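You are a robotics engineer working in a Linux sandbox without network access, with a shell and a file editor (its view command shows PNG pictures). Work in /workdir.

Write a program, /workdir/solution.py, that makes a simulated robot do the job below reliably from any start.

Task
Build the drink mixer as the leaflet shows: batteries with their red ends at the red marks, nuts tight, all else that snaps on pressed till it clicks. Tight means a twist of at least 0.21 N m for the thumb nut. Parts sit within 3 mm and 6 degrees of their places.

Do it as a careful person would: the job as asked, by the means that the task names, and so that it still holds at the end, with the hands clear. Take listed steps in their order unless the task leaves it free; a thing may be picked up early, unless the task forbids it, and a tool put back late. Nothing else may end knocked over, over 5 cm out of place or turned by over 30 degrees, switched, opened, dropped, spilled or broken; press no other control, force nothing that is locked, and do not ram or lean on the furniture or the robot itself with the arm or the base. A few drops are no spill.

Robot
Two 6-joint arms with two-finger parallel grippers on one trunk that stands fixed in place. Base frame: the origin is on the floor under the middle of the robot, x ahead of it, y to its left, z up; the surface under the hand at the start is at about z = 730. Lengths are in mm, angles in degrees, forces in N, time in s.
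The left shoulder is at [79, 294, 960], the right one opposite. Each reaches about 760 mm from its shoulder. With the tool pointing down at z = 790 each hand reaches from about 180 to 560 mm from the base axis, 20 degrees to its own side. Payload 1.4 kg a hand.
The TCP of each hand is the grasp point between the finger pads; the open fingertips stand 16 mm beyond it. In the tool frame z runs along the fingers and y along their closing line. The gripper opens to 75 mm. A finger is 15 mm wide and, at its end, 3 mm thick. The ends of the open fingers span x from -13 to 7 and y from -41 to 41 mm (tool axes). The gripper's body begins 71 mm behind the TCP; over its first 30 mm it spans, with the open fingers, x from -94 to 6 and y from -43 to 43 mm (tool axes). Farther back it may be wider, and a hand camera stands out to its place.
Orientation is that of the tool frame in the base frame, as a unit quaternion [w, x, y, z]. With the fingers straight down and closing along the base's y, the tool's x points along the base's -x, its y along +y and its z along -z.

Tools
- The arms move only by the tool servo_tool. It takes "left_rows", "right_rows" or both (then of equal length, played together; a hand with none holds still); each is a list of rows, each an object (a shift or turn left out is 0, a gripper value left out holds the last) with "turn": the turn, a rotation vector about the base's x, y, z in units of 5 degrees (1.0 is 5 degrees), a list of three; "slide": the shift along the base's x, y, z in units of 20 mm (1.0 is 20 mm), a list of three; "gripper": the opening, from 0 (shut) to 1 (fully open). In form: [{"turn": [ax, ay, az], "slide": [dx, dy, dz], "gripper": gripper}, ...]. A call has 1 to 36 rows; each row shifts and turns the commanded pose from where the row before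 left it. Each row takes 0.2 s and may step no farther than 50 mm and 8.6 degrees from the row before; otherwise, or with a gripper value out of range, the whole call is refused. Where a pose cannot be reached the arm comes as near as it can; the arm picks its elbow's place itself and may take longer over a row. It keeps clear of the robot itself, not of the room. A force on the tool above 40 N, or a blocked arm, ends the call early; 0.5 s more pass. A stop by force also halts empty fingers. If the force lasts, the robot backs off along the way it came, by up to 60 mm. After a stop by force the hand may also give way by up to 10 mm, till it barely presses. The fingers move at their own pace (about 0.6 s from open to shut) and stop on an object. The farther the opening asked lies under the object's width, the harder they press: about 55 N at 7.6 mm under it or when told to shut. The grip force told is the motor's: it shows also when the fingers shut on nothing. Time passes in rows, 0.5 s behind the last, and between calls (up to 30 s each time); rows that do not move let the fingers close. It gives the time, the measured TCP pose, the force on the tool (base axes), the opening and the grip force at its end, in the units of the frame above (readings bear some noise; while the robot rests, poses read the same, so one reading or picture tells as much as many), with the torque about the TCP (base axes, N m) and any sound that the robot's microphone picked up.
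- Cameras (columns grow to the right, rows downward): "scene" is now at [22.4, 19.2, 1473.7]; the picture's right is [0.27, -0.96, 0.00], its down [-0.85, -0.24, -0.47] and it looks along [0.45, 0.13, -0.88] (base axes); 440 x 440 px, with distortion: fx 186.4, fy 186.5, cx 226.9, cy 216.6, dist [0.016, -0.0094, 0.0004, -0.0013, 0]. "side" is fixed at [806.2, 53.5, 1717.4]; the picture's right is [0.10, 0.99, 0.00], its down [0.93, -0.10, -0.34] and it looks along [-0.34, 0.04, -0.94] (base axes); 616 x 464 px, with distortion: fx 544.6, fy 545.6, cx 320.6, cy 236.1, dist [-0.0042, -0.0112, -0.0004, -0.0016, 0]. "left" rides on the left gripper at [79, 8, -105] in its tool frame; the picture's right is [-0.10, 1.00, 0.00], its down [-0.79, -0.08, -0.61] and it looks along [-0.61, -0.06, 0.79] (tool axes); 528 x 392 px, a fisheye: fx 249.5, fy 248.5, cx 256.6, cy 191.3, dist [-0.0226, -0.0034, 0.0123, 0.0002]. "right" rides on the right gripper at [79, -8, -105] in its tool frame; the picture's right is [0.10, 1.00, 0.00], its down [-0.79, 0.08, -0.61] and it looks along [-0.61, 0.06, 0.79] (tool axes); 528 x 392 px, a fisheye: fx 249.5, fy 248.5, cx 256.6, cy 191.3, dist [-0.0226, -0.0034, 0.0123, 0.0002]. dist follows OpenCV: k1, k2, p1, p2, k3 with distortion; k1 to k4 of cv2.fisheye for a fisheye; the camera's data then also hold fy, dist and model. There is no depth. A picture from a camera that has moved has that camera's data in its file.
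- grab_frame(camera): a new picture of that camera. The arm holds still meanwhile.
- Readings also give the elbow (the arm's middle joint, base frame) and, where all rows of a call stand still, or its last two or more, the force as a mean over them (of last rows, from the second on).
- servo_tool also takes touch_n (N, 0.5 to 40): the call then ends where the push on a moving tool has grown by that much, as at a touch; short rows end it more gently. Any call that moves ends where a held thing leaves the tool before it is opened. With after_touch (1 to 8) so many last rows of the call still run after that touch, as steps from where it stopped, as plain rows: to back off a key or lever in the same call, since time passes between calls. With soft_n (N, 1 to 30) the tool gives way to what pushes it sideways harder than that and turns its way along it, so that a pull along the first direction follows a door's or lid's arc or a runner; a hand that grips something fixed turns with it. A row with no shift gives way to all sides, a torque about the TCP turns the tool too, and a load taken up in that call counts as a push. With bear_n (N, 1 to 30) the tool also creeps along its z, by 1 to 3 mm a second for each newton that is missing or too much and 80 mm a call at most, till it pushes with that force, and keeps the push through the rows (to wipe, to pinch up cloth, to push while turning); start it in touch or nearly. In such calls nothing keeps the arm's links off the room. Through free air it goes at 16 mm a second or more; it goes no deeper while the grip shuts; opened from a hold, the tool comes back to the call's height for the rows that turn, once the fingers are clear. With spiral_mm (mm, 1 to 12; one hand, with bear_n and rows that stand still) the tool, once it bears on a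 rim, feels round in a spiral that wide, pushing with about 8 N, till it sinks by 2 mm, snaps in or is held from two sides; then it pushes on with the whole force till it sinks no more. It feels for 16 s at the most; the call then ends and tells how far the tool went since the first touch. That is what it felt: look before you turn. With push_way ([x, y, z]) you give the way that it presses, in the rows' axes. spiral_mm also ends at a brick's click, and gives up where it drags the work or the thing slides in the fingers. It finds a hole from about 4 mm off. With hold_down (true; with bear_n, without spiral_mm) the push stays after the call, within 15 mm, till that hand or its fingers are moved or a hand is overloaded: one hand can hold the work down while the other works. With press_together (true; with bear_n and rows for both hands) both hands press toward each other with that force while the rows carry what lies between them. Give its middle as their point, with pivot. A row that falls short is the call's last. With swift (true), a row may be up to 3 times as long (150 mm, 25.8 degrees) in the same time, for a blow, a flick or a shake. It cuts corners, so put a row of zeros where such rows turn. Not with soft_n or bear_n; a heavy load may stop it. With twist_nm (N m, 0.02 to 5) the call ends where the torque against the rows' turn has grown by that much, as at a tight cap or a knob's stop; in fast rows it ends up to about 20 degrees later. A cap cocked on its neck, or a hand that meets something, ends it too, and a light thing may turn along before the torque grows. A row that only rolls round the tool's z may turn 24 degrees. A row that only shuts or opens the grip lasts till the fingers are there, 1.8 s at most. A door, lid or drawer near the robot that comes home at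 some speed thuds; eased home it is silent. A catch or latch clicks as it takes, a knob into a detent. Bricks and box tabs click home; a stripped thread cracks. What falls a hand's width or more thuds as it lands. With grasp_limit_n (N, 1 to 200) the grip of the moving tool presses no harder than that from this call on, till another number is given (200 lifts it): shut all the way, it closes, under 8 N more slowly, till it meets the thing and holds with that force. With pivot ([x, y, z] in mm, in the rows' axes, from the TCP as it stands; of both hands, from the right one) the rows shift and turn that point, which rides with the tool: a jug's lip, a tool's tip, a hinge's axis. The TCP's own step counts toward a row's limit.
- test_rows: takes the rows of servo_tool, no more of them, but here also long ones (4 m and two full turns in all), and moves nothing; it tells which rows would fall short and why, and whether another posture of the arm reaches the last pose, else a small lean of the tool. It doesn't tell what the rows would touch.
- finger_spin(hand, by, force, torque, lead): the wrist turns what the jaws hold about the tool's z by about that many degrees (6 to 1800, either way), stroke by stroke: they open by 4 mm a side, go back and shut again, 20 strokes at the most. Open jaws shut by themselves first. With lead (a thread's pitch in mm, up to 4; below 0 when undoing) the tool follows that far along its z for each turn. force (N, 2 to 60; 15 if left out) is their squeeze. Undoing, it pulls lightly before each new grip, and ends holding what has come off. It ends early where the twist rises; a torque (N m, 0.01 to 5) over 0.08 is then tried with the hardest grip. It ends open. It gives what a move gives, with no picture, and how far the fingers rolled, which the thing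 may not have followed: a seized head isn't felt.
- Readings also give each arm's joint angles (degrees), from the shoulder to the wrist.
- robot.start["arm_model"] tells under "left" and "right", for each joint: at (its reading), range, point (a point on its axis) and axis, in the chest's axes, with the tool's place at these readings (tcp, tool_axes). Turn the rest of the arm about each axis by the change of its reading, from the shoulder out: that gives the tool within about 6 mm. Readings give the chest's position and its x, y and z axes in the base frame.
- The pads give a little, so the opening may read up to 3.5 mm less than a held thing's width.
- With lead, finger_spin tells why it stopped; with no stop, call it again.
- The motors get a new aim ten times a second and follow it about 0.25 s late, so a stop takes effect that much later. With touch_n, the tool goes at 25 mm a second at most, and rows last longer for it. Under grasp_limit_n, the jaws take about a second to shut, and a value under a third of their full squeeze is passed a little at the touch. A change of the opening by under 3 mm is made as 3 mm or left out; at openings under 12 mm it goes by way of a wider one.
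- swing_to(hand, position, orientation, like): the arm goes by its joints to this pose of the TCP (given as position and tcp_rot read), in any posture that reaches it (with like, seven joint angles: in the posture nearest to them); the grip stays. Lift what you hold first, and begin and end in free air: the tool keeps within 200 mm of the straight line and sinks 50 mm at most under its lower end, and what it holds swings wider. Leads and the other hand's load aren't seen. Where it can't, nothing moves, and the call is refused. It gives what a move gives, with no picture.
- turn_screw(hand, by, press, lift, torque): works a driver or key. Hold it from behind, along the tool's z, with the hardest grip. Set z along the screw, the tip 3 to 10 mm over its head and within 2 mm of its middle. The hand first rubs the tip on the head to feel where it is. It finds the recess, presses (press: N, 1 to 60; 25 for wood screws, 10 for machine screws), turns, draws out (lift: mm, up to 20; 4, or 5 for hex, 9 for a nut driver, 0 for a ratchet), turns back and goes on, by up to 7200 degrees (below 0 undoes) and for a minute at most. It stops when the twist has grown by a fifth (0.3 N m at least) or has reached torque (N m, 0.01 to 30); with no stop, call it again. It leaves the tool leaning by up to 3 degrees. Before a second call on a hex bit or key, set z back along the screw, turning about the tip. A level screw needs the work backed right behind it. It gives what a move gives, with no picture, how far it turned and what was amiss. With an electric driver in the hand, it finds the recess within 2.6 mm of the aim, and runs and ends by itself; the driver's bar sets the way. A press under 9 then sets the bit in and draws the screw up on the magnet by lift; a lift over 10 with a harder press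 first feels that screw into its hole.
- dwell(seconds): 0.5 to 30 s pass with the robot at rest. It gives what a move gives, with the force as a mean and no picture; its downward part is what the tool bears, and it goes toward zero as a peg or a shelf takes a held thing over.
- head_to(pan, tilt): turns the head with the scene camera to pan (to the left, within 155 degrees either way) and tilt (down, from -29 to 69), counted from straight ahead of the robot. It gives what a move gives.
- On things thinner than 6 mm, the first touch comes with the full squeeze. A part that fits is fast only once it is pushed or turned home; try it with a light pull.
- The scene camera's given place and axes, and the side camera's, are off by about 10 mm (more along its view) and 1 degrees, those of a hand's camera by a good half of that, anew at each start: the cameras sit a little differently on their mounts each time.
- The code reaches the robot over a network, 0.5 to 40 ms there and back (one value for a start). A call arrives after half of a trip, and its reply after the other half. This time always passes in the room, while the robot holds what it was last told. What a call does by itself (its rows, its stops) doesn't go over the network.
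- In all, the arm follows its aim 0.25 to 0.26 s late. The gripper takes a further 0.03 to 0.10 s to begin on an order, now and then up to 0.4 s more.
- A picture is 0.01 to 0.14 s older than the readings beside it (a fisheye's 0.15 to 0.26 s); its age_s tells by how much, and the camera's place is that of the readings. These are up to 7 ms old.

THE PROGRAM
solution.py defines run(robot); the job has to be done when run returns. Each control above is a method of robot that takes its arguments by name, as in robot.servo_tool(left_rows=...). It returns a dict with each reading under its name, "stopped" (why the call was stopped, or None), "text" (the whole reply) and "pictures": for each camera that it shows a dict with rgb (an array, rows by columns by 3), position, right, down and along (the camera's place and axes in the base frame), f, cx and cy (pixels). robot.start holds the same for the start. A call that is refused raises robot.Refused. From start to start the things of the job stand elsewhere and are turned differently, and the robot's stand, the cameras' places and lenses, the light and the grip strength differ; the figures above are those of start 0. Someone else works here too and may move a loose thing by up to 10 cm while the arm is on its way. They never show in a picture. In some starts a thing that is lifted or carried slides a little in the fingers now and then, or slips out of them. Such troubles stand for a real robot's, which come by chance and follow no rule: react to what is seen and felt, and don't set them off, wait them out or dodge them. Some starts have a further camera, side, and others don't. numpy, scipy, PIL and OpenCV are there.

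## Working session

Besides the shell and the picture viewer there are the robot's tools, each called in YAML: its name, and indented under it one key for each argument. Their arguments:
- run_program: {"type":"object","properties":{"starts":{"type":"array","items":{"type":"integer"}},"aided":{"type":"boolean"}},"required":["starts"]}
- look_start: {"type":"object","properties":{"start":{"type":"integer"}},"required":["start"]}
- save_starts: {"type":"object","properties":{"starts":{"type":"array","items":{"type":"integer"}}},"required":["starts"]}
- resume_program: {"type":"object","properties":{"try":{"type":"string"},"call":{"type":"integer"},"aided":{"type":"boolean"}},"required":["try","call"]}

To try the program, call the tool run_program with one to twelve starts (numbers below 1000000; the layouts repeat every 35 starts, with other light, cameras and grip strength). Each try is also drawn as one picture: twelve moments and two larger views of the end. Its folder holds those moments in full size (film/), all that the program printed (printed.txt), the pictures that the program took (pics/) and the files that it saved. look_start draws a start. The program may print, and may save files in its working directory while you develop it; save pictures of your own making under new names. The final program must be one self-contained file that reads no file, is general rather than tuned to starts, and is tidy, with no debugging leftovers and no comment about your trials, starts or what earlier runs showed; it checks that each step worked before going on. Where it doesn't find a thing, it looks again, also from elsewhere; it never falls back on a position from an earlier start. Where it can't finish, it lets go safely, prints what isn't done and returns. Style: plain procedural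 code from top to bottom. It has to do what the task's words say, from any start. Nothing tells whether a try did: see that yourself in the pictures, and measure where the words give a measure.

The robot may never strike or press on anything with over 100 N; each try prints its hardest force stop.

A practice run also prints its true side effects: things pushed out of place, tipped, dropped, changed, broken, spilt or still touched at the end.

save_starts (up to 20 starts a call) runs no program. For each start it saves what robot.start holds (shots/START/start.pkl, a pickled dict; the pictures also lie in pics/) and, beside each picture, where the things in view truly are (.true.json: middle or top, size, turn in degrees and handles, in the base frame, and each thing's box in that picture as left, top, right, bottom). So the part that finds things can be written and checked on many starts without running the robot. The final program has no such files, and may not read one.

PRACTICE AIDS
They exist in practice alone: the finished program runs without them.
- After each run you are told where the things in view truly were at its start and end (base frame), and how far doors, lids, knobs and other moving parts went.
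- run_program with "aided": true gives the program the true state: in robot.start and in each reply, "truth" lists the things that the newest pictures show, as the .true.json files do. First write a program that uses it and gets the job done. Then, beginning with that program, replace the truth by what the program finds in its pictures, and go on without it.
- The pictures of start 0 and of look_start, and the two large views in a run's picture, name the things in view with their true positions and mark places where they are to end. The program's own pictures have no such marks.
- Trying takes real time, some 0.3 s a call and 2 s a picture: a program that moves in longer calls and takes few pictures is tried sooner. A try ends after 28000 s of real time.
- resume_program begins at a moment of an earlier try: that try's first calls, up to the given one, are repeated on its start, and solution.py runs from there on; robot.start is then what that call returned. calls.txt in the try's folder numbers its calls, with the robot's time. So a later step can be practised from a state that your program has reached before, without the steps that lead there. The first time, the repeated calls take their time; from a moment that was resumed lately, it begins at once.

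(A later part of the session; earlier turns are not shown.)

```bash
cd /workdir; grep -E "^[0-9]|base|sleeve" v/all.txt | awk '{print}' | cut -c1-130
```

```text
0 ['scene', 'right', 'left', 'side'] [373.9, 193.1, 952.4] [260.2, -79.7, 1012.2] [15.7, 62.2]
    mixer base [625.0, 100.0, 815.0] [260.0, 144.0, 170.0] 92.0 0 [730.0, 900.0]
    post sleeve [525.0, -197.0, 795.0] [18.0, 17.0, 114.0] -90.0 0 [738.0, 852.0]
    post sleeve [575.0, -197.0, 795.0] [18.0, 17.0, 114.0] -90.0 0 [738.0, 852.0]
1 ['scene', 'right', 'left', 'side'] [267.4, 53.4, 978.2] [376.0, -271.0, 953.8] [-5.1, 60.7]
    mixer base [507.0, -32.0, 815.0] [260.0, 144.0, 170.0] -91.0 0 [730.0, 900.0]
    post sleeve [425.0, -347.0, 795.0] [18.0, 17.0, 114.0] -90.0 0 [738.0, 852.0]
    post sleeve [475.0, -347.0, 795.0] [18.0, 17.0, 114.0] -90.0 0 [738.0, 852.0]
2 ['scene', 'right', 'left', 'side'] [262.4, 78.9, 1008.8] [284.8, -173.3, 1009.1] [-6.6, 61.7]
    mixer base [496.0, -7.0, 815.0] [260.0, 144.0, 170.0] -86.0 0 [730.0, 900.0]
    post sleeve [425.0, -347.0, 795.0] [18.0, 17.0, 114.0] -90.0 0 [738.0, 852.0]
    post sleeve [475.0, -347.0, 795.0] [18.0, 17.0, 114.0] -90.0 0 [738.0, 852.0]
3 ['scene', 'right', 'left', 'side'] [325.4, 83.3, 954.9] [315.2, -237.6, 955.4] [-14.9, 61.2]
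    mixer base [513.0, -65.0, 815.0] [260.0, 144.0, 170.0] 94.0 0 [730.0, 900.0]
    post sleeve [425.0, -397.0, 795.0] [18.0, 17.0, 114.0] -90.0 0 [738.0, 852.0]
    post sleeve [475.0, -397.0, 795.0] [18.0, 17.0, 114.0] -90.0 0 [738.0, 852.0]
4 ['scene', 'right', 'left', 'side'] [308.9, 132.3, 955.0] [344.0, -193.6, 954.0] [0.0, 56.8]
    mixer base [590.0, 28.0, 815.0] [260.0, 144.0, 170.0] -90.0 0 [730.0, 900.0]
    post sleeve [525.0, -297.0, 795.0] [18.0, 17.0, 114.0] -90.0 0 [738.0, 852.0]
    post sleeve [575.0, -297.0, 795.0] [18.0, 17.0, 114.0] -90.0 0 [738.0, 852.0]
5 ['scene', 'right', 'left', 'side'] [300.4, 145.3, 1004.8] [257.9, -464.9, 1015.9] [5.5, 60.3]
    mixer base [595.0, 35.0, 815.0] [260.0, 144.0, 170.0] -96.0 0 [730.0, 900.0]
    post sleeve [525.0, -297.0, 795.0] [18.0, 17.0, 114.0] -90.0 0 [738.0, 852.0]
    post sleeve [575.0, -297.0, 795.0] [18.0, 17.0, 114.0] -90.0 0 [738.0, 852.0]
6 ['scene', 'right', 'left', 'side'] [299.9, 394.0, 953.0] [351.1, -300.6, 954.1] [-8.0, 62.0]
    mixer base [555.0, -115.0, 815.0] [260.0, 144.0, 170.0] -92.0 0 [730.0, 900.0]
    post sleeve [475.0, -447.0, 795.0] [18.0, 17.0, 114.0] -90.0 0 [738.0, 852.0]
    post sleeve [525.0, -447.0, 795.0] [18.0, 17.0, 114.0] -90.0 0 [738.0, 852.0]
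7 ['scene', 'right', 'left', 'side'] [254.0, 477.9, 955.0] [303.6, -138.6, 955.6] [20.6, 65.0]
    mixer base [485.0, 46.0, 815.0] [260.0, 144.0, 170.0] 88.0 0 [730.0, 900.0]
    post sleeve [425.0, -197.0, 795.0] [18.0, 17.0, 114.0] -90.0 0 [738.0, 852.0]
    post sleeve [475.0, -197.0, 795.0] [18.0, 17.0, 114.0] -90.0 0 [738.0, 852.0]
8 ['scene', 'right', 'left', 'side'] [354.1, 235.9, 955.8] [368.2, -463.5, 951.9] [11.5, 66.5]
    mixer base [506.0, 96.0, 815.0] [260.0, 144.0, 170.0] -100.0 0 [730.0, 900.0]
    post sleeve [425.0, -197.0, 795.0] [18.0, 17.0, 114.0] -90.0 0 [738.0, 852.0]
    post sleeve [475.0, -197.0, 795.0] [18.0, 17.0, 114.0] -90.0 0 [738.0, 852.0]
9 ['scene', 'right', 'left', 'side'] [272.7, 21.6, 985.7] [348.9, -272.4, 983.8] [-6.8, 61.6]
    mixer base [480.0, -105.0, 815.0] [260.0, 144.0, 170.0] -82.0 0 [730.0, 900.0]
    post sleeve [425.0, -397.0, 795.0] [18.0, 17.0, 114.0] -90.0 0 [738.0, 852.0]
    post sleeve [475.0, -397.0, 795.0] [18.0, 17.0, 114.0] -90.0 0 [738.0, 852.0]
10 ['scene', 'right', 'left', 'side'] [346.1, 193.0, 955.2] [262.5, -464.8, 953.0] [7.6, 55.1]
    mixer base [556.0, 62.0, 815.0] [260.0, 144.0, 170.0] -81.0 0 [730.0, 900.0]
    post sleeve [475.0, -247.0, 795.0] [18.0, 17.0, 114.0] -90.0 0 [738.0, 852.0]
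    post sleeve [525.0, -247.0, 795.0] [18.0, 17.0, 114.0] -90.0 0 [738.0, 852.0]
11 ['scene', 'right', 'left', 'side'] [316.6, 102.5, 955.1] [289.6, -166.6, 987.5] [-2.4, 59.8]
    mixer base [520.0, 15.0, 815.0] [260.0, 144.0, 170.0] -85.0 0 [730.0, 900.0]
    post sleeve [425.0, -297.0, 795.0] [18.0, 17.0, 114.0] -90.0 0 [738.0, 852.0]
    post sleeve [475.0, -297.0, 795.0] [18.0, 17.0, 114.0] -90.0 0 [738.0, 852.0]
12 ['scene', 'right', 'left', 'side'] [285.1, 427.0, 952.6] [327.6, -219.4, 977.3] [4.7, 64.3]
    mixer base [501.0, 24.0, 815.0] [260.0, 144.0, 170.0] -91.0 0 [730.0, 900.0]
    post sleeve [425.0, -297.0, 795.0] [18.0, 17.0, 114.0] -90.0 0 [738.0, 852.0]
    post sleeve [475.0, -297.0, 795.0] [18.0, 17.0, 114.0] -90.0 0 [738.0, 852.0]
13 ['scene', 'right', 'left', 'side'] [296.4, 155.8, 994.0] [281.5, -437.6, 1012.2] [5.3, 53.7]
    mixer base [583.0, 20.0, 815.0] [260.0, 144.0, 170.0] -91.0 0 [730.0, 900.0]
    post sleeve [525.0, -297.0, 795.0] [18.0, 17.0, 114.0] -90.0 0 [738.0, 852.0]
    post sleeve [575.0, -297.0, 795.0] [18.0, 17.0, 114.0] -90.0 0 [738.0, 852.0]
14 ['scene', 'right', 'left', 'side'] [272.6, 24.8, 955.1] [281.3, -276.2, 954.5] [-15.6, 60.7]
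    mixer base [531.0, -69.0, 815.0] [260.0, 144.0, 170.0] -92.0 0 [730.0, 900.0]
    post sleeve [425.0, -397.0, 795.0] [18.0, 17.0, 114.0] -90.0 0 [738.0, 852.0]
    post sleeve [475.0, -397.0, 795.0] [18.0, 17.0, 114.0] -90.0 0 [738.0, 852.0]
15 ['scene', 'right', 'left', 'side'] [315.8, 106.7, 978.6] [297.0, -152.8, 991.8] [6.1, 62.5]
    mixer base [457.0, 71.0, 815.0] [260.0, 144.0, 170.0] -91.0 0 [730.0, 900.0]
    post sleeve [425.0, -247.0, 795.0] [18.0, 17.0, 114.0] -90.0 0 [738.0, 852.0]
    post sleeve [475.0, -247.0, 795.0] [18.0, 17.0, 114.0] -90.0 0 [738.0, 852.0]
16 ['scene', 'right', 'left', 'side'] [352.8, 486.0, 953.7] [318.3, -234.0, 977.8] [-4.8, 56.0]
    mixer base [610.0, -74.0, 815.0] [260.0, 144.0, 170.0] -85.0 0 [730.0, 900.0]
    post sleeve [525.0, -397.0, 795.0] [18.0, 17.0, 114.0] -90.0 0 [738.0, 852.0]
    post sleeve [575.0, -397.0, 795.0] [18.0, 17.0, 114.0] -90.0 0 [738.0, 852.0]
17 ['scene', 'right', 'left', 'side'] [297.7, 398.3, 950.8] [295.1, -261.2, 1008.0] [-7.9, 57.8]
    mixer base [510.0, -83.0, 815.0] [260.0, 144.0, 170.0] -87.0 0 [730.0, 900.0]
    post sleeve [475.0, -397.0, 795.0] [18.0, 17.0, 114.0] -90.0 0 [738.0, 852.0]
    post sleeve [525.0, -397.0, 795.0] [18.0, 17.0, 114.0] -90.0 0 [738.0, 852.0]
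18 ['scene', 'right', 'left', 'side'] [313.8, 112.6, 954.5] [355.5, -170.4, 953.9] [5.7, 55.2]
    mixer base [481.0, 26.0, 815.0] [260.0, 144.0, 170.0] -89.0 0 [730.0, 900.0]
    post sleeve [425.0, -297.0, 795.0] [18.0, 17.0, 114.0] -90.0 0 [738.0, 852.0]
    post sleeve [475.0, -297.0, 795.0] [18.0, 17.0, 114.0] -90.0 0 [738.0, 852.0]
19 ['scene', 'right', 'left', 'side'] [340.7, 243.2, 983.2] [363.3, -470.0, 952.9] [8.6, 48.0]
    mixer base [536.0, 107.0, 815.0] [260.0, 144.0, 170.0] 80.0 0 [730.0, 900.0]
    post sleeve [475.0, -197.0, 795.0] [18.0, 17.0, 114.0] -90.0 0 [738.0, 852.0]
    post sleeve [525.0, -197.0, 795.0] [18.0, 17.0, 114.0] -90.0 0 [738.0, 852.0]
```

run_program:
  starts: [1]
  aided: true

```text
start 1: the program ran to its end; ended at 16 s after 19 calls; force stops 0; side effects: none; picture: runs/003_start1/film.png
truly, at the start (base frame, mm): mixer base middle [507.0, -32.0, 815.0], turned -91.0 degrees; drip dish middle [597.0, 276.0, 736.0], turned -105.0 degrees; steel beaker middle [584.0, 176.0, 775.0], turned -86.0 degrees; motor bridge middle [345.0, -202.0, 736.0], turned 89.0 degrees; post sleeve middle [425.0, -347.0, 795.0], turned -90.0 degrees; buffer ring middle [515.0, -216.0, 734.0], turned -10.0 degrees; post sleeve middle [475.0, -347.0, 795.0], turned -90.0 degrees; buffer ring middle [379.0, -102.0, 734.0], turned 131.0 degrees; whisk middle [571.0, -279.0, 786.0], turned 15.0 degrees; mixer battery middle [328.0, 243.0, 737.0], turned 154.0 degrees; mixer battery middle [424.0, 251.0, 737.0], turned 178.0 degrees; mixer battery middle [367.0, 311.0, 737.0], turned -175.0 degrees; mixer battery middle [294.0, 166.0, 737.0], turned 106.0 degrees; thumb nut middle [225.0, -261.0, 737.0], turned 112.0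 degrees; thumb nut middle [456.0, -287.0, 737.0], turned -65.0 degrees; battery cover middle [287.0, 37.0, 740.0], turned 26.0 degrees
truly, at the end (base frame, mm): mixer base middle [507.0, -32.0, 815.0], turned -91.0 degrees; drip dish middle [597.0, 276.0, 736.0], turned -105.0 degrees; steel beaker middle [584.0, 176.0, 775.0], turned -86.0 degrees; motor bridge middle [345.0, -202.0, 736.0], turned 89.0 degrees; post sleeve middle [425.0, -347.0, 795.0], turned -90.0 degrees; buffer ring middle [515.0, -216.0, 734.0], turned -10.0 degrees; post sleeve middle [475.0, -347.0, 795.0], turned -90.0 degrees; buffer ring middle [379.0, -102.0, 734.0], turned 131.0 degrees; whisk middle [571.0, -279.0, 786.0], turned 15.0 degrees; mixer battery middle [328.0, 243.0, 737.0], turned 154.0 degrees; mixer battery middle [424.0, 251.0, 737.0], turned 178.0 degrees; mixer battery middle [367.0, 311.0, 737.0], turned -175.0 degrees; mixer battery middle [294.0, 166.0, 737.0], turned 106.0 degrees; thumb nut middle [225.0, -261.0, 737.0], turned 112.0 degrees; thumb nut middle [456.0, -287.0, 737.0], turned -65.0 degrees; battery cover middle [287.0, 37.0, 740.0], turned 26.0 degrees
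 12.9
left_position: [540.0, 190.7, 884.4]
left_tcp_rot: [0.262, 0.002, 0.965, -0.003]
left_wrist_force: [-7.0, 2.6, -0.7]
left_torque: [-0.03, -0.06, -0.03]
left_gripper_width: 74.9
left_finger_force: 0.1
left_joint angles: [14.0, 33.8, 0.0, 84.9, 31.6, 96.7, 12.0]
left_elbow: [222.0, 260.1, 1179.1]
right_position: [376.1, -271.4, 953.9]
right_tcp_rot: [-0.003, 0.002, 1.0, 0.003]
right_wrist_force: [2.4, 0.7, 0.8]
right_torque: [-0.01, -0.01, 0.01]
right_gripper_width: 74.9
right_finger_force: 0.1
right_joint angles: [4.4, 20.0, 0.0, 87.0, 73.3, 89.7, 4.6]
right_elbow: [170.0, -291.9, 1208.1]
left joints allow a turn about the tool's z of: [130.0, -100.0]
chest position: [-0.1, -0.2, 960.1]
chest axes: [[1.0, 0.0, 0.0], [0.0, 1.0, 0.0], [0.0, 0.0, 1.0]]
head pan, tilt: [-5.1, 60.7]
['stopped', 'text', 't', 'left_position', 'left_tcp_rot', 'left_wrist_force', 'left_torque', 'left_gripper_width', 'left_finger_force', 'left_joint angles', 'left_elbow', 'right_position', 'right_tcp_rot', 'right_wrist_force', 'right_torque', 'right_gripper_width', 'right_finger_force', 'right_joint angles', 'right_elbow', "left joints allow a turn about the tool's z of", 'chest position', 'chest axes', 'head pan, tilt', 'truth', 'pictures'] []
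taken
t: 15.2
left_position: [540.9, 82.1, 884.0]
left_tcp_rot: [0.262, 0.001, 0.965, -0.003]
left_wrist_force: [-5.3, 3.0, -1.5]
left_torque: [-0.04, -0.01, -0.06]
left_gripper_width: 74.9
left_finger_force: 0.0
left_joint angles: [26.5, 43.6, 0.0, 68.5, 40.2, 102.7, 23.2]
left_elbow: [241.0, 209.8, 1151.0]
right_position: [376.1, -271.0, 953.8]
right_tcp_rot: [-0.003, 0.001, 1.0, 0.003]
right_wrist_force: [0.2, -0.4, -0.2]
right_torque: [0.0, -0.02, -0.01]
right_gripper_width: 74.9
right_finger_force: 0.0
right_joint angles: [4.5, 20.0, 0.0, 87.0, 73.3, 89.7, 4.6]
right_elbow: [169.9, -291.1, 1207.9]
left joints allow a turn about the tool's z of: [140.0, -90.0]
chest position: [-0.1, -0.2, 960.1]
chest axes: [[1.0, 0.0, 0.0], [0.0, 1.0, 0.0], [0.0, 0.0, 1.0]]
head pan, tilt: [-5.1, 60.7]
['stopped', 'text', 't', 'left_position', 'left_tcp_rot', 'left_wrist_force', 'left_torque', 'left_gripper_width', 'left_finger_force', 'left_joint angles', 'left_elbow', 'right_position', 'right_tcp_rot', 'right_wrist_force', 'right_torque', 'right_gripper_width', 'right_finger_force', 'right_joint angles', 'right_elbow', "left joints allow a turn about the tool's z of", 'chest position', 'chest axes', 'head pan, tilt', 'truth', 'pictures'] []
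taken
```

save_starts:
  starts: [20,21,22,23,24,25,26,27,28,29,30,31,32,33,34]

```text
shots/20: start.pkl, pics/000_scene.true.json, pics/000_right.true.json, pics/000_left.true.json, pics/000_side.true.json
shots/21: start.pkl, pics/000_scene.true.json, pics/000_right.true.json, pics/000_left.true.json, pics/000_side.true.json
shots/22: start.pkl, pics/000_scene.true.json, pics/000_right.true.json, pics/000_left.true.json, pics/000_side.true.json
shots/23: start.pkl, pics/000_scene.true.json, pics/000_right.true.json, pics/000_left.true.json, pics/000_side.true.json
shots/24: start.pkl, pics/000_scene.true.json, pics/000_right.true.json, pics/000_left.true.json, pics/000_side.true.json
shots/25: start.pkl, pics/000_scene.true.json, pics/000_right.true.json, pics/000_left.true.json, pics/000_side.true.json
shots/26: start.pkl, pics/000_scene.true.json, pics/000_right.true.json, pics/000_left.true.json, pics/000_side.true.json
shots/27: start.pkl, pics/000_scene.true.json, pics/000_right.true.json, pics/000_left.true.json, pics/000_side.true.json
shots/28: start.pkl, pics/000_scene.true.json, pics/000_right.true.json, pics/000_left.true.json, pics/000_side.true.json
shots/29: start.pkl, pics/000_scene.true.json, pics/000_right.true.json, pics/000_left.true.json, pics/000_side.true.json
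shots/30: start.pkl, pics/000_scene.true.json, pics/000_right.true.json, pics/000_left.true.json, pics/000_side.true.json
shots/31: start.pkl, pics/000_scene.true.json, pics/000_right.true.json, pics/000_left.true.json, pics/000_side.true.json
shots/32: start.pkl, pics/000_scene.true.json, pics/000_right.true.json, pics/000_left.true.json, pics/000_side.true.json
shots/33: start.pkl, pics/000_scene.true.json, pics/000_right.true.json, pics/000_left.true.json, pics/000_side.true.json
shots/34: start.pkl, pics/000_scene.true.json, pics/000_right.true.json, pics/000_left.true.json, pics/000_side.true.json
```

```bash
cd /workdir; ls -R runs/003_start1; head -30 runs/003_start1/printed.txt; cat runs/003_start1/calls.txt | cut -c1-200; grep -E "left_position|^t:" runs/003_start1/printed.txt | cut -c1-80
```

```text
runs/003_start1:
calls.txt
film
film.png
pics
printed.txt
solution.py

runs/003_start1/film:
00_0s.png
01_0s.png
02_6s.png
03_6s.png
04_6s.png
05_6s.png
06_12s.png
07_12s.png
08_12s.png
09_12s.png
10_16s.png
11_16s.png

runs/003_start1/pics:
000_left.json
000_left.png
000_right.json
000_right.png
000_scene.json
000_scene.png
000_side.json
000_side.png
004_left.json
004_left.png
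008_left.json
008_left.png
011_left.json
011_left.png
015_left.json
015_left.png
018_left.json
018_left.png
021_left.json
021_left.png
/workdir/runs/003_start1 ['.link', 'solution.py', 'printed.txt', 'pics']
t: 1.8
left_position: [397.4, 147.4, 998.6]
left_tcp_rot: [0.256, 0.002, 0.967, -0.002]
left_wrist_force: [3.2, -1.0, 1.9]
left_torque: [0.0, 0.06, -0.04]
left_gripper_width: 74.9
left_finger_force: 0.1
left_joint angles: [27.4, 5.3, 0.0, 96.7, 51.0, 102.9, 24.0]
left_elbow: [99.1, 280.1, 1222.9]
right_position: [376.1, -271.1, 953.8]
right_tcp_rot: [-0.003, 0.001, 1.0, 0.003]
right_wrist_force: [-1.1, 0.4, 0.8]
right_torque: [0.02, 0.02, 0.02]
right_gripper_width: 74.9
right_finger_force: 0.0
right_joint angles: [4.5, 20.0, 0.0, 87.0, 73.3, 89.7, 4.6]
right_elbow: [169.9, -290.8, 1207.9]
left joints allow a turn about the tool's z of: [150.0, -90.0]
chest position: [-0.1, -0.2, 960.1]
chest axes: [[1.0, 0.0, 0.0], [0.0, 1.0, 0.0], [0.0, 0.0, 1.0]]
head pan, tilt: [-5.2, 60.7]
['stopped', 'text', 't', 'left_position', 'left_tcp_rot', 'left_wrist_force', 'left_torque', 'left_gripper_width', 'left_finger_force', 'left_joint angles', 'left_elbow', 'right_position', 'right_tcp_rot', 'right_wrist_force', 'right_torque', 'right_gripper_width', 'right_finger_force', 'right_joint angles', 'right_elbow', "left joints allow a turn about the tool's z of", 'chest position', 'chest axes', 'head pan, tilt', 'truth', 'pictures'] []
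t: 3.9
left_position: [568.6, 90.9, 954.6]
left_tcp_rot: [0.244, 0.002, 0.97, 0.009]
left_wrist_force: [-1.1, -0.4, 0.1]
left_torque: [0.02, 0.03, 0.04]
left_gripper_width: 74.9
left_finger_force: 0.0
1 1.8 s servo_tool
2 3.9 s servo_tool
3 4.9 s dwell
4 4.9 s grab_frame
5 5.7 s servo_tool
6 6.7 s dwell
7 6.7 s grab_frame
8 7.4 s servo_tool
9 8.4 s dwell
10 8.4 s grab_frame
11 10.6 s servo_tool
12 11.6 s dwell
13 11.6 s grab_frame
14 12.9 s servo_tool
15 13.9 s dwell
16 13.9 s grab_frame
17 15.2 s servo_tool
18 16.2 s dwell
19 16.2 s grab_frame
t: 1.8
left_position: [397.4, 147.4, 998.6]
['stopped', 'text', 't', 'left_position', 'left_tcp_rot', 'left_wrist_force', 'l
t: 3.9
left_position: [568.6, 90.9, 954.6]
['stopped', 'text', 't', 'left_position', 'left_tcp_rot', 'left_wrist_force', 'l
t: 5.7
left_position: [574.8, 85.7, 972.3]
['stopped', 'text', 't', 'left_position', 'left_tcp_rot', 'left_wrist_force', 'l
t: 7.4
left_position: [574.0, 82.2, 971.7]
['stopped', 'text', 't', 'left_position', 'left_tcp_rot', 'left_wrist_force', 'l
t: 10.6
left_position: [539.6, 301.5, 879.7]
['stopped', 'text', 't', 'left_position', 'left_tcp_rot', 'left_wrist_force', 'l
t: 12.9
left_position: [540.0, 190.7, 884.4]
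['stopped', 'text', 't', 'left_position', 'left_tcp_rot', 'left_wrist_force', 'l
t: 15.2
left_position: [540.9, 82.1, 884.0]
['stopped', 'text', 't', 'left_position', 'left_tcp_rot', 'left_wrist_force', 'l
```

View /workdir/runs/003_start1/film.png

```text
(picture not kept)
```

```bash
cd /workdir; python3 -c "
import cv2,numpy as np
ims=[cv2.rotate(cv2.imread(f'runs/003_start1/pics/{n}_left.png'),cv2.ROTATE_180) for n in ('004','008','018','021')]
cv2.imwrite('v/a.png',cv2.resize(np.vstack([np.hstack(ims[:2]),np.hstack(ims[2:])]),None,fx=1.5,fy=1.5,interpolation=cv2.INTER_CUBIC))
"; grep -n -B2 -A3 -i "short\|reach" runs/003_start1/printed.txt | cut -c1-400 | head -40
```

```text
31-left_joint angles: [24.3, 62.2, 0.0, 16.8, 75.3, 102.1, 21.3]
32-left_elbow: [291.1, 194.8, 1083.1]
33:left hand out of reach, approached as far as the arm can: row 8 (row 8: the arm can't take that pose from this posture; short by 28.0 mm and 0.0 degrees)
34-right_position: [376.1, -271.0, 953.8]
35-right_tcp_rot: [-0.003, 0.001, 1.0, 0.003]
36-right_wrist_force: [-0.7, -1.1, -0.7]
--
44-chest axes: [[1.0, 0.0, 0.0], [0.0, 1.0, 0.0], [0.0, 0.0, 1.0]]
45-head pan, tilt: [-5.1, 60.7]
46:['stopped', 'text', 't', 'left_position', 'left_tcp_rot', 'left_wrist_force', 'left_torque', 'left_gripper_width', 'left_finger_force', 'left_joint angles', 'left_elbow', 'left hand out of reach, approached as far as the arm can', 'right_position', 'right_tcp_rot', 'right_wrist_force', 'right_torque', 'right_gripper_width', 'right_finger_force', 'right_joint angles', 'right_elbow', "left joints
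47-taken
48-t: 5.7
49-left_position: [574.8, 85.7, 972.3]
--
55-left_joint angles: [24.6, 60.5, 0.0, 16.9, 73.4, 102.1, 21.4]
56-left_elbow: [287.1, 196.0, 1090.1]
57:left hand out of reach, approached as far as the arm can: row 1 (row 1: the arm can't take that pose from this posture; short by 24.0 mm and 0.0 degrees)
58-right_position: [376.1, -271.0, 953.8]
59-right_tcp_rot: [-0.003, 0.001, 1.0, 0.003]
60-right_wrist_force: [1.0, 0.1, 0.1]
--
68-chest axes: [[1.0, 0.0, 0.0], [0.0, 1.0, 0.0], [0.0, 0.0, 1.0]]
69-head pan, tilt: [-5.1, 60.7]
70:['stopped', 'text', 't', 'left_position', 'left_tcp_rot', 'left_wrist_force', 'left_torque', 'left_gripper_width', 'left_finger_force', 'left_joint angles', 'left_elbow', 'left hand out of reach, approached as far as the arm can', 'right_position', 'right_tcp_rot', 'right_wrist_force', 'right_torque', 'right_gripper_width', 'right_finger_force', 'right_joint angles', 'right_elbow', "left joints
71-taken
72-t: 7.4
73-left_position: [574.0, 82.2, 971.7]
--
79-left_joint angles: [24.9, 61.2, 0.0, 15.8, 73.8, 102.1, 21.7]
80-left_elbow: [288.1, 194.1, 1087.0]
81:left hand out of reach, approached as far as the arm can: row 1 (row 1: the arm can't take that pose from this posture; short by 24.0 mm and 0.0 degrees)
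82-right_position: [376.1, -271.1, 953.8]
83-right_tcp_rot: [-0.003, 0.001, 1.0, 0.003]
84-right_wrist_force: [0.7, -0.6, -0.4]
--
92-chest axes: [[1.0, 0.0, 0.0], [0.0, 1.0, 0.0], [0.0, 0.0, 1.0]]
93-head pan, tilt: [-5.1, 60.7]
94:['stopped', 'text', 't', 'left_position', 'left_tcp_rot', 'left_wrist_force', 'left_torque', 'left_gripper_width', 'left_finger_force', 'left_joint angles', 'left_elbow', 'left hand out of reach, approached as far as the arm can', 'right_position', 'right_tcp_rot', 'right_wrist_force', 'right_torque', 'right_gripper_width', 'right_finger_force', 'right_joint angles', 'right_elbow', "left joints
95-taken
96-t: 10.6
```

View /workdir/v/a.png

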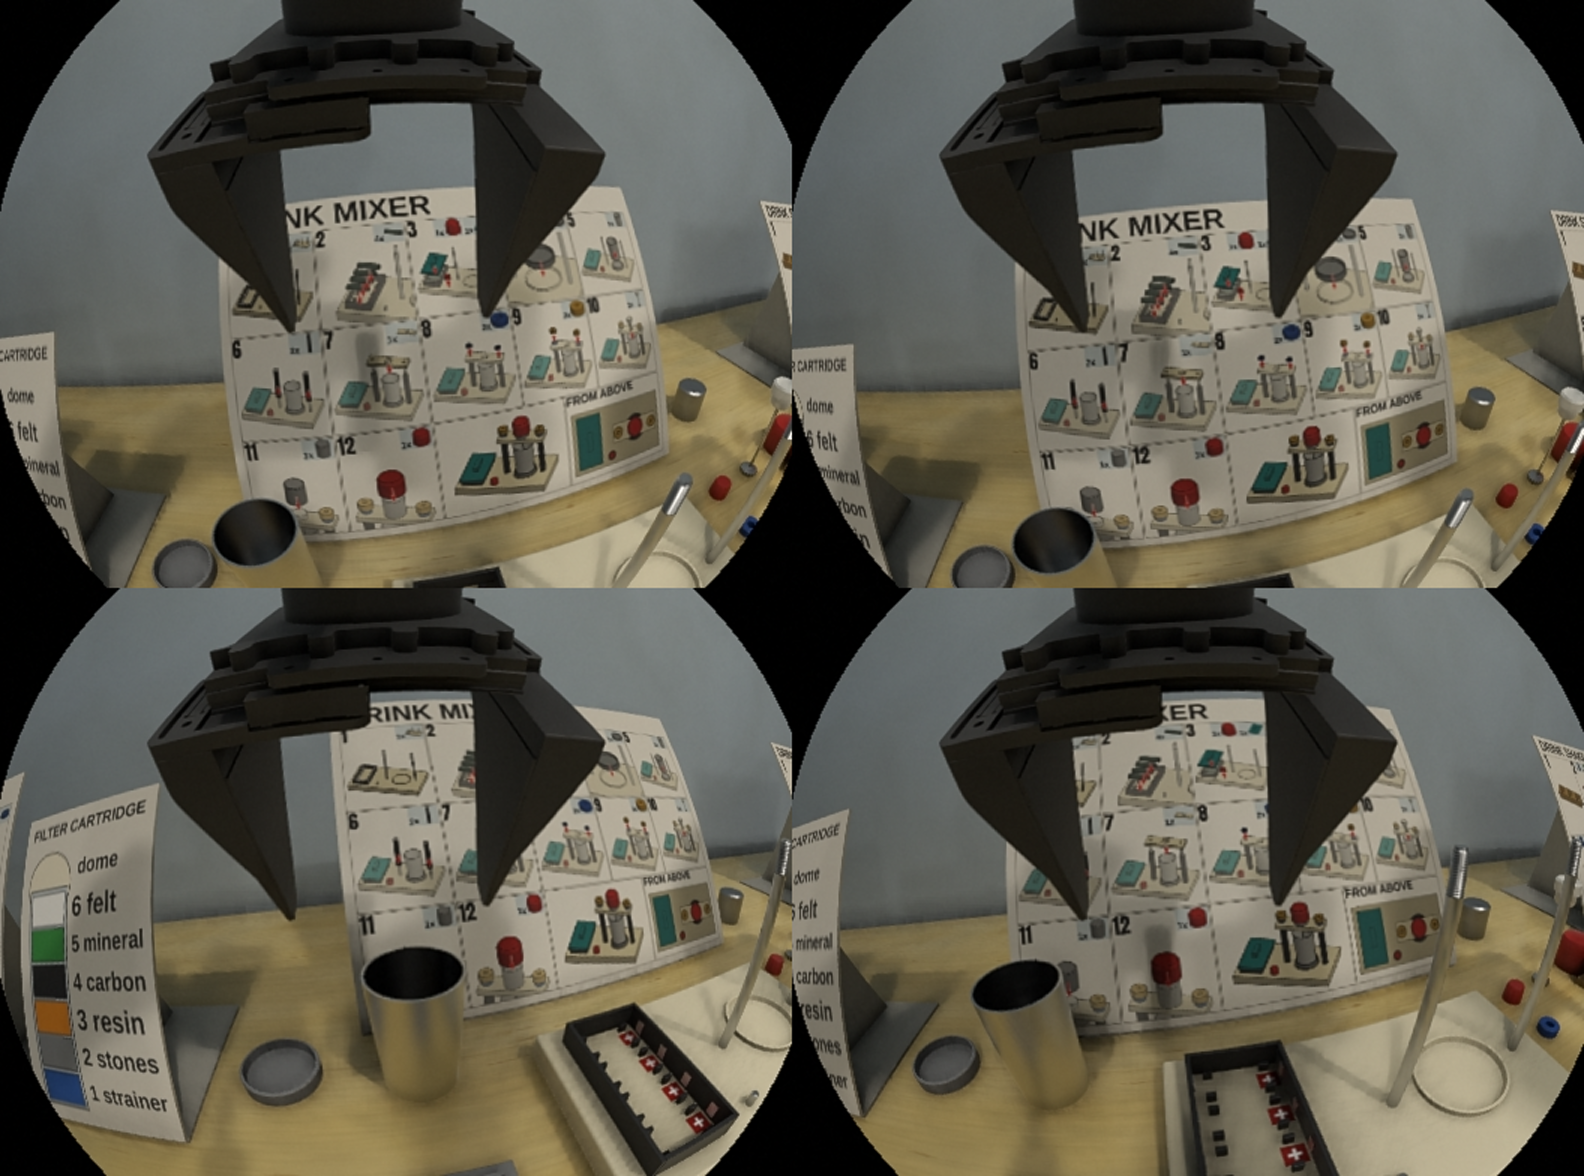

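```bash
cd /workdir; python3 -c "
import sys; print(sys.version)
import pkgutil; print(sorted(m.name for m in pkgutil.iter_modules() if 'site-packages' in str(m.module_finder) or 'dist-packages' in str(m.module_finder)))"; which gcc g++ cc
mkdir -p dev; cat > dev/stat.py <<'EOF'
import pickle,json,glob,numpy as np
names=set()
rows={}
for i in range(35):
    s=pickle.load(open(f'shots/{i}/start.pkl','rb'))
    th={}
    for f in glob.glob(f'shots/{i}/pics/*.true.json'):
        for t in json.load(open(f))['things']:
            th[(t['name'],tuple(t['centre']))]=t
    out=[]
    for k,t in sorted(th.items()):
        c=np.array(t['centre']); dl=np.hypot(c[0]-60,c[1]-300); dr=np.hypot(c[0]-60,c[1]+300)
        rows.setdefault(t['name'],[]).append((*c,min(dl,dr),dl,dr,t['tilt']))
        if t['name']=='mixer base': b=(t['centre'][:2],t['yaw'],int(dl),int(dr))
        elif min(dl,dr)>520 or t['tilt'] or t['foot_top_z'][0] not in(730,738): out.append(f"{t['name']}:{int(min(dl,dr))}{'L' if dl<dr else 'R'} t{t['tilt']} z{t['foot_top_z'][0]}")
    print(i,'side' in s['pictures'],len(th),b,out)
for n,r in rows.items():
    r=np.array(r); print(n,len(r),r.min(0).round(),r.max(0).round())
EOF
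mv dev/stat.py dev/layouts.py; python3 dev/layouts.py
```

```text
3.13.15 (main, Aug  5 2026, 12:25:43) [GCC 15.3.0]
['OpenGL', 'PIL', 'absl', 'etils', 'fsspec', 'glfw', 'importlib_resources', 'mujoco', 'numpy', 'scipy', 'typing_extensions', 'zipp']
0 True 16 ([625.0, 100.0], 92.0, 599, 692) ['drip dish:596L t0 z730.0', 'mixer battery:481L t157 z728.0', 'motor bridge:708R t0 z730.0', 'post sleeve:525R t0 z738.0', 'steel beaker:589L t0 z730.0']
1 True 16 ([507.0, -32.0], -91.0, 556, 521) ['drip dish:537L t0 z730.0', 'steel beaker:538L t0 z730.0']
2 True 16 ([496.0, -7.0], -86.0, 533, 525) []
3 True 16 ([513.0, -65.0], 94.0, 581, 510) ['drip dish:598L t0 z730.0', 'steel beaker:525L t0 z730.0']
4 True 16 ([590.0, 28.0], -90.0, 595, 623) ['drip dish:720L t0 z730.0', 'mixer battery:436L t6 z730.0', 'steel beaker:620L t0 z730.0', 'thumb nut:578R t0 z730.0']
5 True 16 ([595.0, 35.0], -96.0, 597, 631) ['buffer ring:639R t0 z730.0', 'drip dish:700L t0 z730.0', 'steel beaker:601L t0 z730.0', 'thumb nut:523R t0 z730.0']
6 True 16 ([555.0, -115.0], -92.0, 645, 528) ['drip dish:572L t0 z730.0', 'mixer battery:659L t0 z730.0', 'steel beaker:591L t0 z730.0']
7 True 16 ([485.0, 46.0], 88.0, 495, 548) ['buffer ring:560L t0 z730.0', 'steel beaker:606L t0 z730.0']
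8 True 16 ([506.0, 96.0], -100.0, 490, 596) ['mixer battery:359L t0 z734.0', 'mixer battery:666L t0 z730.0', 'steel beaker:544L t0 z730.0']
9 True 16 ([480.0, -105.0], -82.0, 583, 463) ['buffer ring:649R t0 z730.0', 'mixer battery:453L t78 z729.0', 'mixer battery:555L t0 z730.0', 'steel beaker:634L t0 z730.0', 'whisk:574R t0 z730.0']
10 True 16 ([556.0, 62.0], -81.0, 550, 614) ['buffer ring:557R t0 z730.0', 'drip dish:652L t0 z730.0', 'mixer battery:474L t0 z734.0', 'whisk:633R t0 z730.0']
11 True 16 ([520.0, 15.0], -85.0, 541, 557) ['drip dish:593L t0 z730.0', 'steel beaker:523L t0 z730.0', 'whisk:576R t0 z730.0']
12 True 16 ([501.0, 24.0], -91.0, 520, 547) ['mixer battery:331L t5 z733.0', 'mixer battery:599L t0 z730.0', 'whisk:611R t0 z730.0']
13 True 16 ([583.0, 20.0], -91.0, 593, 613) ['buffer ring:712L t0 z730.0', 'drip dish:543L t0 z730.0', 'mixer battery:719L t0 z730.0', 'steel beaker:644L t0 z730.0']
14 True 16 ([531.0, -69.0], -92.0, 598, 524) ['drip dish:594L t0 z730.0', 'steel beaker:530L t0 z730.0']
15 True 16 ([457.0, 71.0], -91.0, 458, 543) ['drip dish:684L t0 z730.0', 'whisk:623R t0 z730.0']
16 True 16 ([610.0, -74.0], -85.0, 665, 594) ['drip dish:743L t0 z730.0', 'post sleeve:524R t0 z738.0', 'steel beaker:626L t0 z730.0']
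17 True 16 ([510.0, -83.0], -87.0, 590, 499) ['buffer ring:623R t0 z730.0', 'drip dish:592L t0 z730.0', 'mixer battery:574L t0 z730.0', 'steel beaker:751L t0 z730.0', 'whisk:638R t0 z730.0']
18 True 16 ([481.0, 26.0], -89.0, 502, 532) ['buffer ring:580R t0 z730.0', 'whisk:584R t0 z730.0']
19 True 16 ([536.0, 107.0], 80.0, 513, 626) ['drip dish:644L t0 z730.0', 'mixer battery:442L t0 z734.0', 'mixer battery:474L t0 z734.0', 'motor bridge:589R t0 z730.0', 'steel beaker:560L t0 z730.0']
20 True 16 ([527.0, 182.0], -93.0, 481, 671) ['buffer ring:635R t0 z730.0', 'drip dish:675L t0 z730.0', 'mixer battery:446L t0 z734.0', 'mixer battery:588L t0 z730.0', 'mixer battery:659L t0 z730.0', 'motor bridge:528R t0 z730.0']
21 True 16 ([490.0, 28.0], -90.0, 508, 540) []
22 True 16 ([465.0, 139.0], 179.0, 435, 597) ['buffer ring:576R t0 z730.0', 'drip dish:659L t0 z730.0', 'mixer battery:474L t0 z734.0', 'mixer battery:613L t0 z730.0', 'steel beaker:565L t0 z730.0']
23 True 16 ([540.0, 178.0], -90.0, 495, 677) ['drip dish:560L t0 z730.0', 'motor bridge:526R t0 z730.0', 'steel beaker:564L t0 z730.0', 'whisk:633L t0 z730.0']
24 True 16 ([500.0, -84.0], -97.0, 584, 490) ['steel beaker:544L t0 z730.0', 'thumb nut:520R t0 z730.0']
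25 True 16 ([503.0, 47.0], -97.0, 510, 562) ['whisk:586R t0 z730.0']
26 True 16 ([525.0, -84.0], -89.0, 603, 512) ['buffer ring:642L t0 z730.0', 'steel beaker:585L t0 z730.0']
27 True 16 ([540.0, 240.0], -50.0, 483, 722) ['mixer battery:299L t35 z727.0', 'mixer battery:340L t1 z734.0', 'motor bridge:585R t0 z730.0', 'post sleeve:708R t0 z738.0', 'post sleeve:753R t0 z738.0', 'thumb nut:652R t0 z730.0']
28 True 16 ([540.0, 28.0], -90.0, 551, 581) ['buffer ring:623L t0 z730.0', 'buffer ring:631R t0 z730.0', 'drip dish:534L t0 z730.0', 'steel beaker:581L t0 z730.0', 'whisk:635R t88 z720.0']
29 True 16 ([536.0, 69.0], -89.0, 529, 602) ['drip dish:581L t0 z730.0', 'mixer battery:442L t0 z734.0', 'whisk:680R t0 z730.0']
30 True 16 ([501.0, -70.0], -91.0, 575, 497) ['mixer battery:613L t0 z730.0']
31 True 16 ([540.0, 78.0], -90.0, 528, 610) ['buffer ring:617L t0 z730.0', 'drip dish:542L t0 z730.0', 'mixer battery:601L t0 z730.0', 'whisk:576R t0 z730.0']
32 True 16 ([510.0, -64.0], -101.0, 578, 508) ['mixer battery:593L t0 z730.0']
33 True 16 ([530.0, 133.0], -94.0, 498, 639) ['buffer ring:590R t0 z730.0', 'drip dish:587L t0 z730.0']
34 True 16 ([490.0, -72.0], -90.0, 568, 486) ['mixer battery:596R t0 z730.0', 'steel beaker:531L t0 z730.0']
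battery cover 35 [221. -38. 740. 185. 185. 339.   0.] [567. 480. 740. 507. 507. 886.   0.]
buffer ring 70 [ 241. -356.  734.  221.  221.  240.    0.] [718. 442. 734. 712. 911. 826.   0.]
drip dish 35 [369. 187. 736. 320. 320. 692.   0.] [ 796.  511.  736.  744.  744. 1004.    0.]
mixer base 35 [ 457. -115.  815.  436.  436.  463.    0.] [625. 240. 815. 599. 665. 722.   0.]
mixer battery 140 [ 200. -208.  737.  201.  201.  280.    0.] [779. 441. 741. 720. 720. 986. 157.]
motor bridge 35 [ 228. -424.  736.  185.  305.  185.    0.] [746.  56. 736. 708. 806. 708.   0.]
post sleeve 70 [ 425. -447.  795.  365.  610.  365.    0.] [758. -15. 795. 754. 880. 754.   0.]
steel beaker 35 [313.  75. 775. 254. 254. 541.   0.] [801. 425. 775. 752. 752. 937.   0.]
thumb nut 70 [ 183. -398.  737.  170.  312.  170.    0.] [661.  53. 737. 653. 820. 653.   0.]
whisk 35 [ 188. -425.  743.  148.  351.  148.    0.] [732. 123. 786. 680. 942. 680.  88.]which: no gcc in (/usr/local/sbin:/usr/local/bin:/usr/sbin:/usr/bin:/sbin:/bin)
which: no g++ in (/usr/local/sbin:/usr/local/bin:/usr/sbin:/usr/bin:/sbin:/bin)
which: no cc in (/usr/local/sbin:/usr/local/bin:/usr/sbin:/usr/bin:/sbin:/bin)
```

```bash
cd /workdir; cat > dev/geo.py <<'EOF'
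import numpy as np, cv2, json, pickle, glob
from scipy.spatial.transform import Rotation as Rot
def project(c,P):
    P=np.asarray(P,float); d=P-np.asarray(c['position'])
    x=d@np.asarray(c['right']); y=d@np.asarray(c['down']); z=d@np.asarray(c['along'])
    k=c['dist']
    if c['model']=='fisheye':
        r=np.hypot(x,y)+1e-12; t=np.arctan2(r,z); t2=t*t
        s=t*(1+t2*(k[0]+t2*(k[1]+t2*(k[2]+t2*k[3]))))/r
        u,v=x*s,y*s
    else:
        z=np.maximum(z,1e-6);x=x/z;y=y/z;r2=np.minimum(x*x+y*y,3.5);s=1+r2*(k[0]+r2*(k[1]+r2*k[4]))
        u=x*s+2*k[2]*x*y+k[3]*(r2+2*x*x); v=y*s+k[2]*(r2+2*y*y)+2*k[3]*x*y
    return np.stack([c['f']*u+c['cx'],c['fy']*v+c['cy']],-1)
def rays(c,uv):
    uv=np.asarray(uv,float); u=(uv[...,0]-c['cx'])/c['f']; v=(uv[...,1]-c['cy'])/c['fy']; k=c['dist']
    if c['model']=='fisheye':
        r=np.hypot(u,v)+1e-12; t=r.copy()
        for _ in range(8):
            t2=t*t; t=r/(1+t2*(k[0]+t2*(k[1]+t2*(k[2]+t2*k[3]))))
        d=np.stack([u/r*np.sin(t),v/r*np.sin(t),np.cos(t)],-1)
    else:
        x,y=u.copy(),v.copy()
        for _ in range(10):
            r2=x*x+y*y; s=1+r2*(k[0]+r2*(k[1]+r2*k[4]))
            x,y=(u-2*k[2]*x*y-k[3]*(r2+2*x*x))/s,(v-k[2]*(r2+2*y*y)-2*k[3]*x*y)/s
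        d=np.stack([x,y,np.ones_like(x)],-1); d/=np.linalg.norm(d,axis=-1,keepdims=True)
    return d@np.array([c['right'],c['down'],c['along']])
def on_plane(c,uv,z):
    d=rays(c,uv); p=np.asarray(c['position']); return p+d*((z-p[2])/d[...,2])[...,None]
def top(c,x0,x1,y0,y1,z,s):
    X,Y=np.meshgrid(np.arange(x1,x0,-s),np.arange(y1,y0,-s),indexing='ij')
    uv=project(c,np.stack([X,Y,np.full_like(X,z,dtype=float)],-1)).astype(np.float32)
    return cv2.remap(c['rgb'],uv[...,0],uv[...,1],cv2.INTER_CUBIC)
def load(fn):
    c=json.load(open(fn[:-4]+'.json')); c['rgb']=cv2.imread(fn)[:,:,::-1].copy()
    for k in('position','right','down','along','dist'): c[k]=np.array(c[k],float)
    return c
def start(i): return pickle.load(open(f'/workdir/shots/{i}/start.pkl','rb'))
def truth(i):
    th={}
    for f in glob.glob(f'/workdir/shots/{i}/pics/*.true.json'):
        for t in json.load(open(f))['things']: th[(t['name'],tuple(t['centre']))]=t
    return [th[k] for k in sorted(th)]
def grid(ims,n):
    ims=list(ims)
    while len(ims)%n: ims.append(np.zeros_like(ims[0]))
    return np.vstack([np.hstack(ims[i:i+n]) for i in range(0,len(ims),n)])
def save(fn,rgb): cv2.imwrite('/workdir/v/'+fn,np.ascontiguousarray(rgb[:,:,::-1]))
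EOF
cat > dev/tops.py <<'EOF'
from geo import *
for name,idx in (('a',range(0,12)),('b',range(12,24)),('c',range(24,35))):
    ims=[]
    for i in idx:
        c=start(i)['pictures']['side']; im=top(c,120,880,-560,620,735,2.0)
        cv2.putText(im,str(i),(5,25),0,0.9,(255,0,255),2)
        for y in(300,-300): cv2.circle(im,(int((620-y)/2),int((880-60)/2)),260,(255,0,0),1)
        ims.append(im)
    save(name+'.png',grid(ims,3))
EOF
cd dev; python3 tops.py
```

```text
(no output)
```

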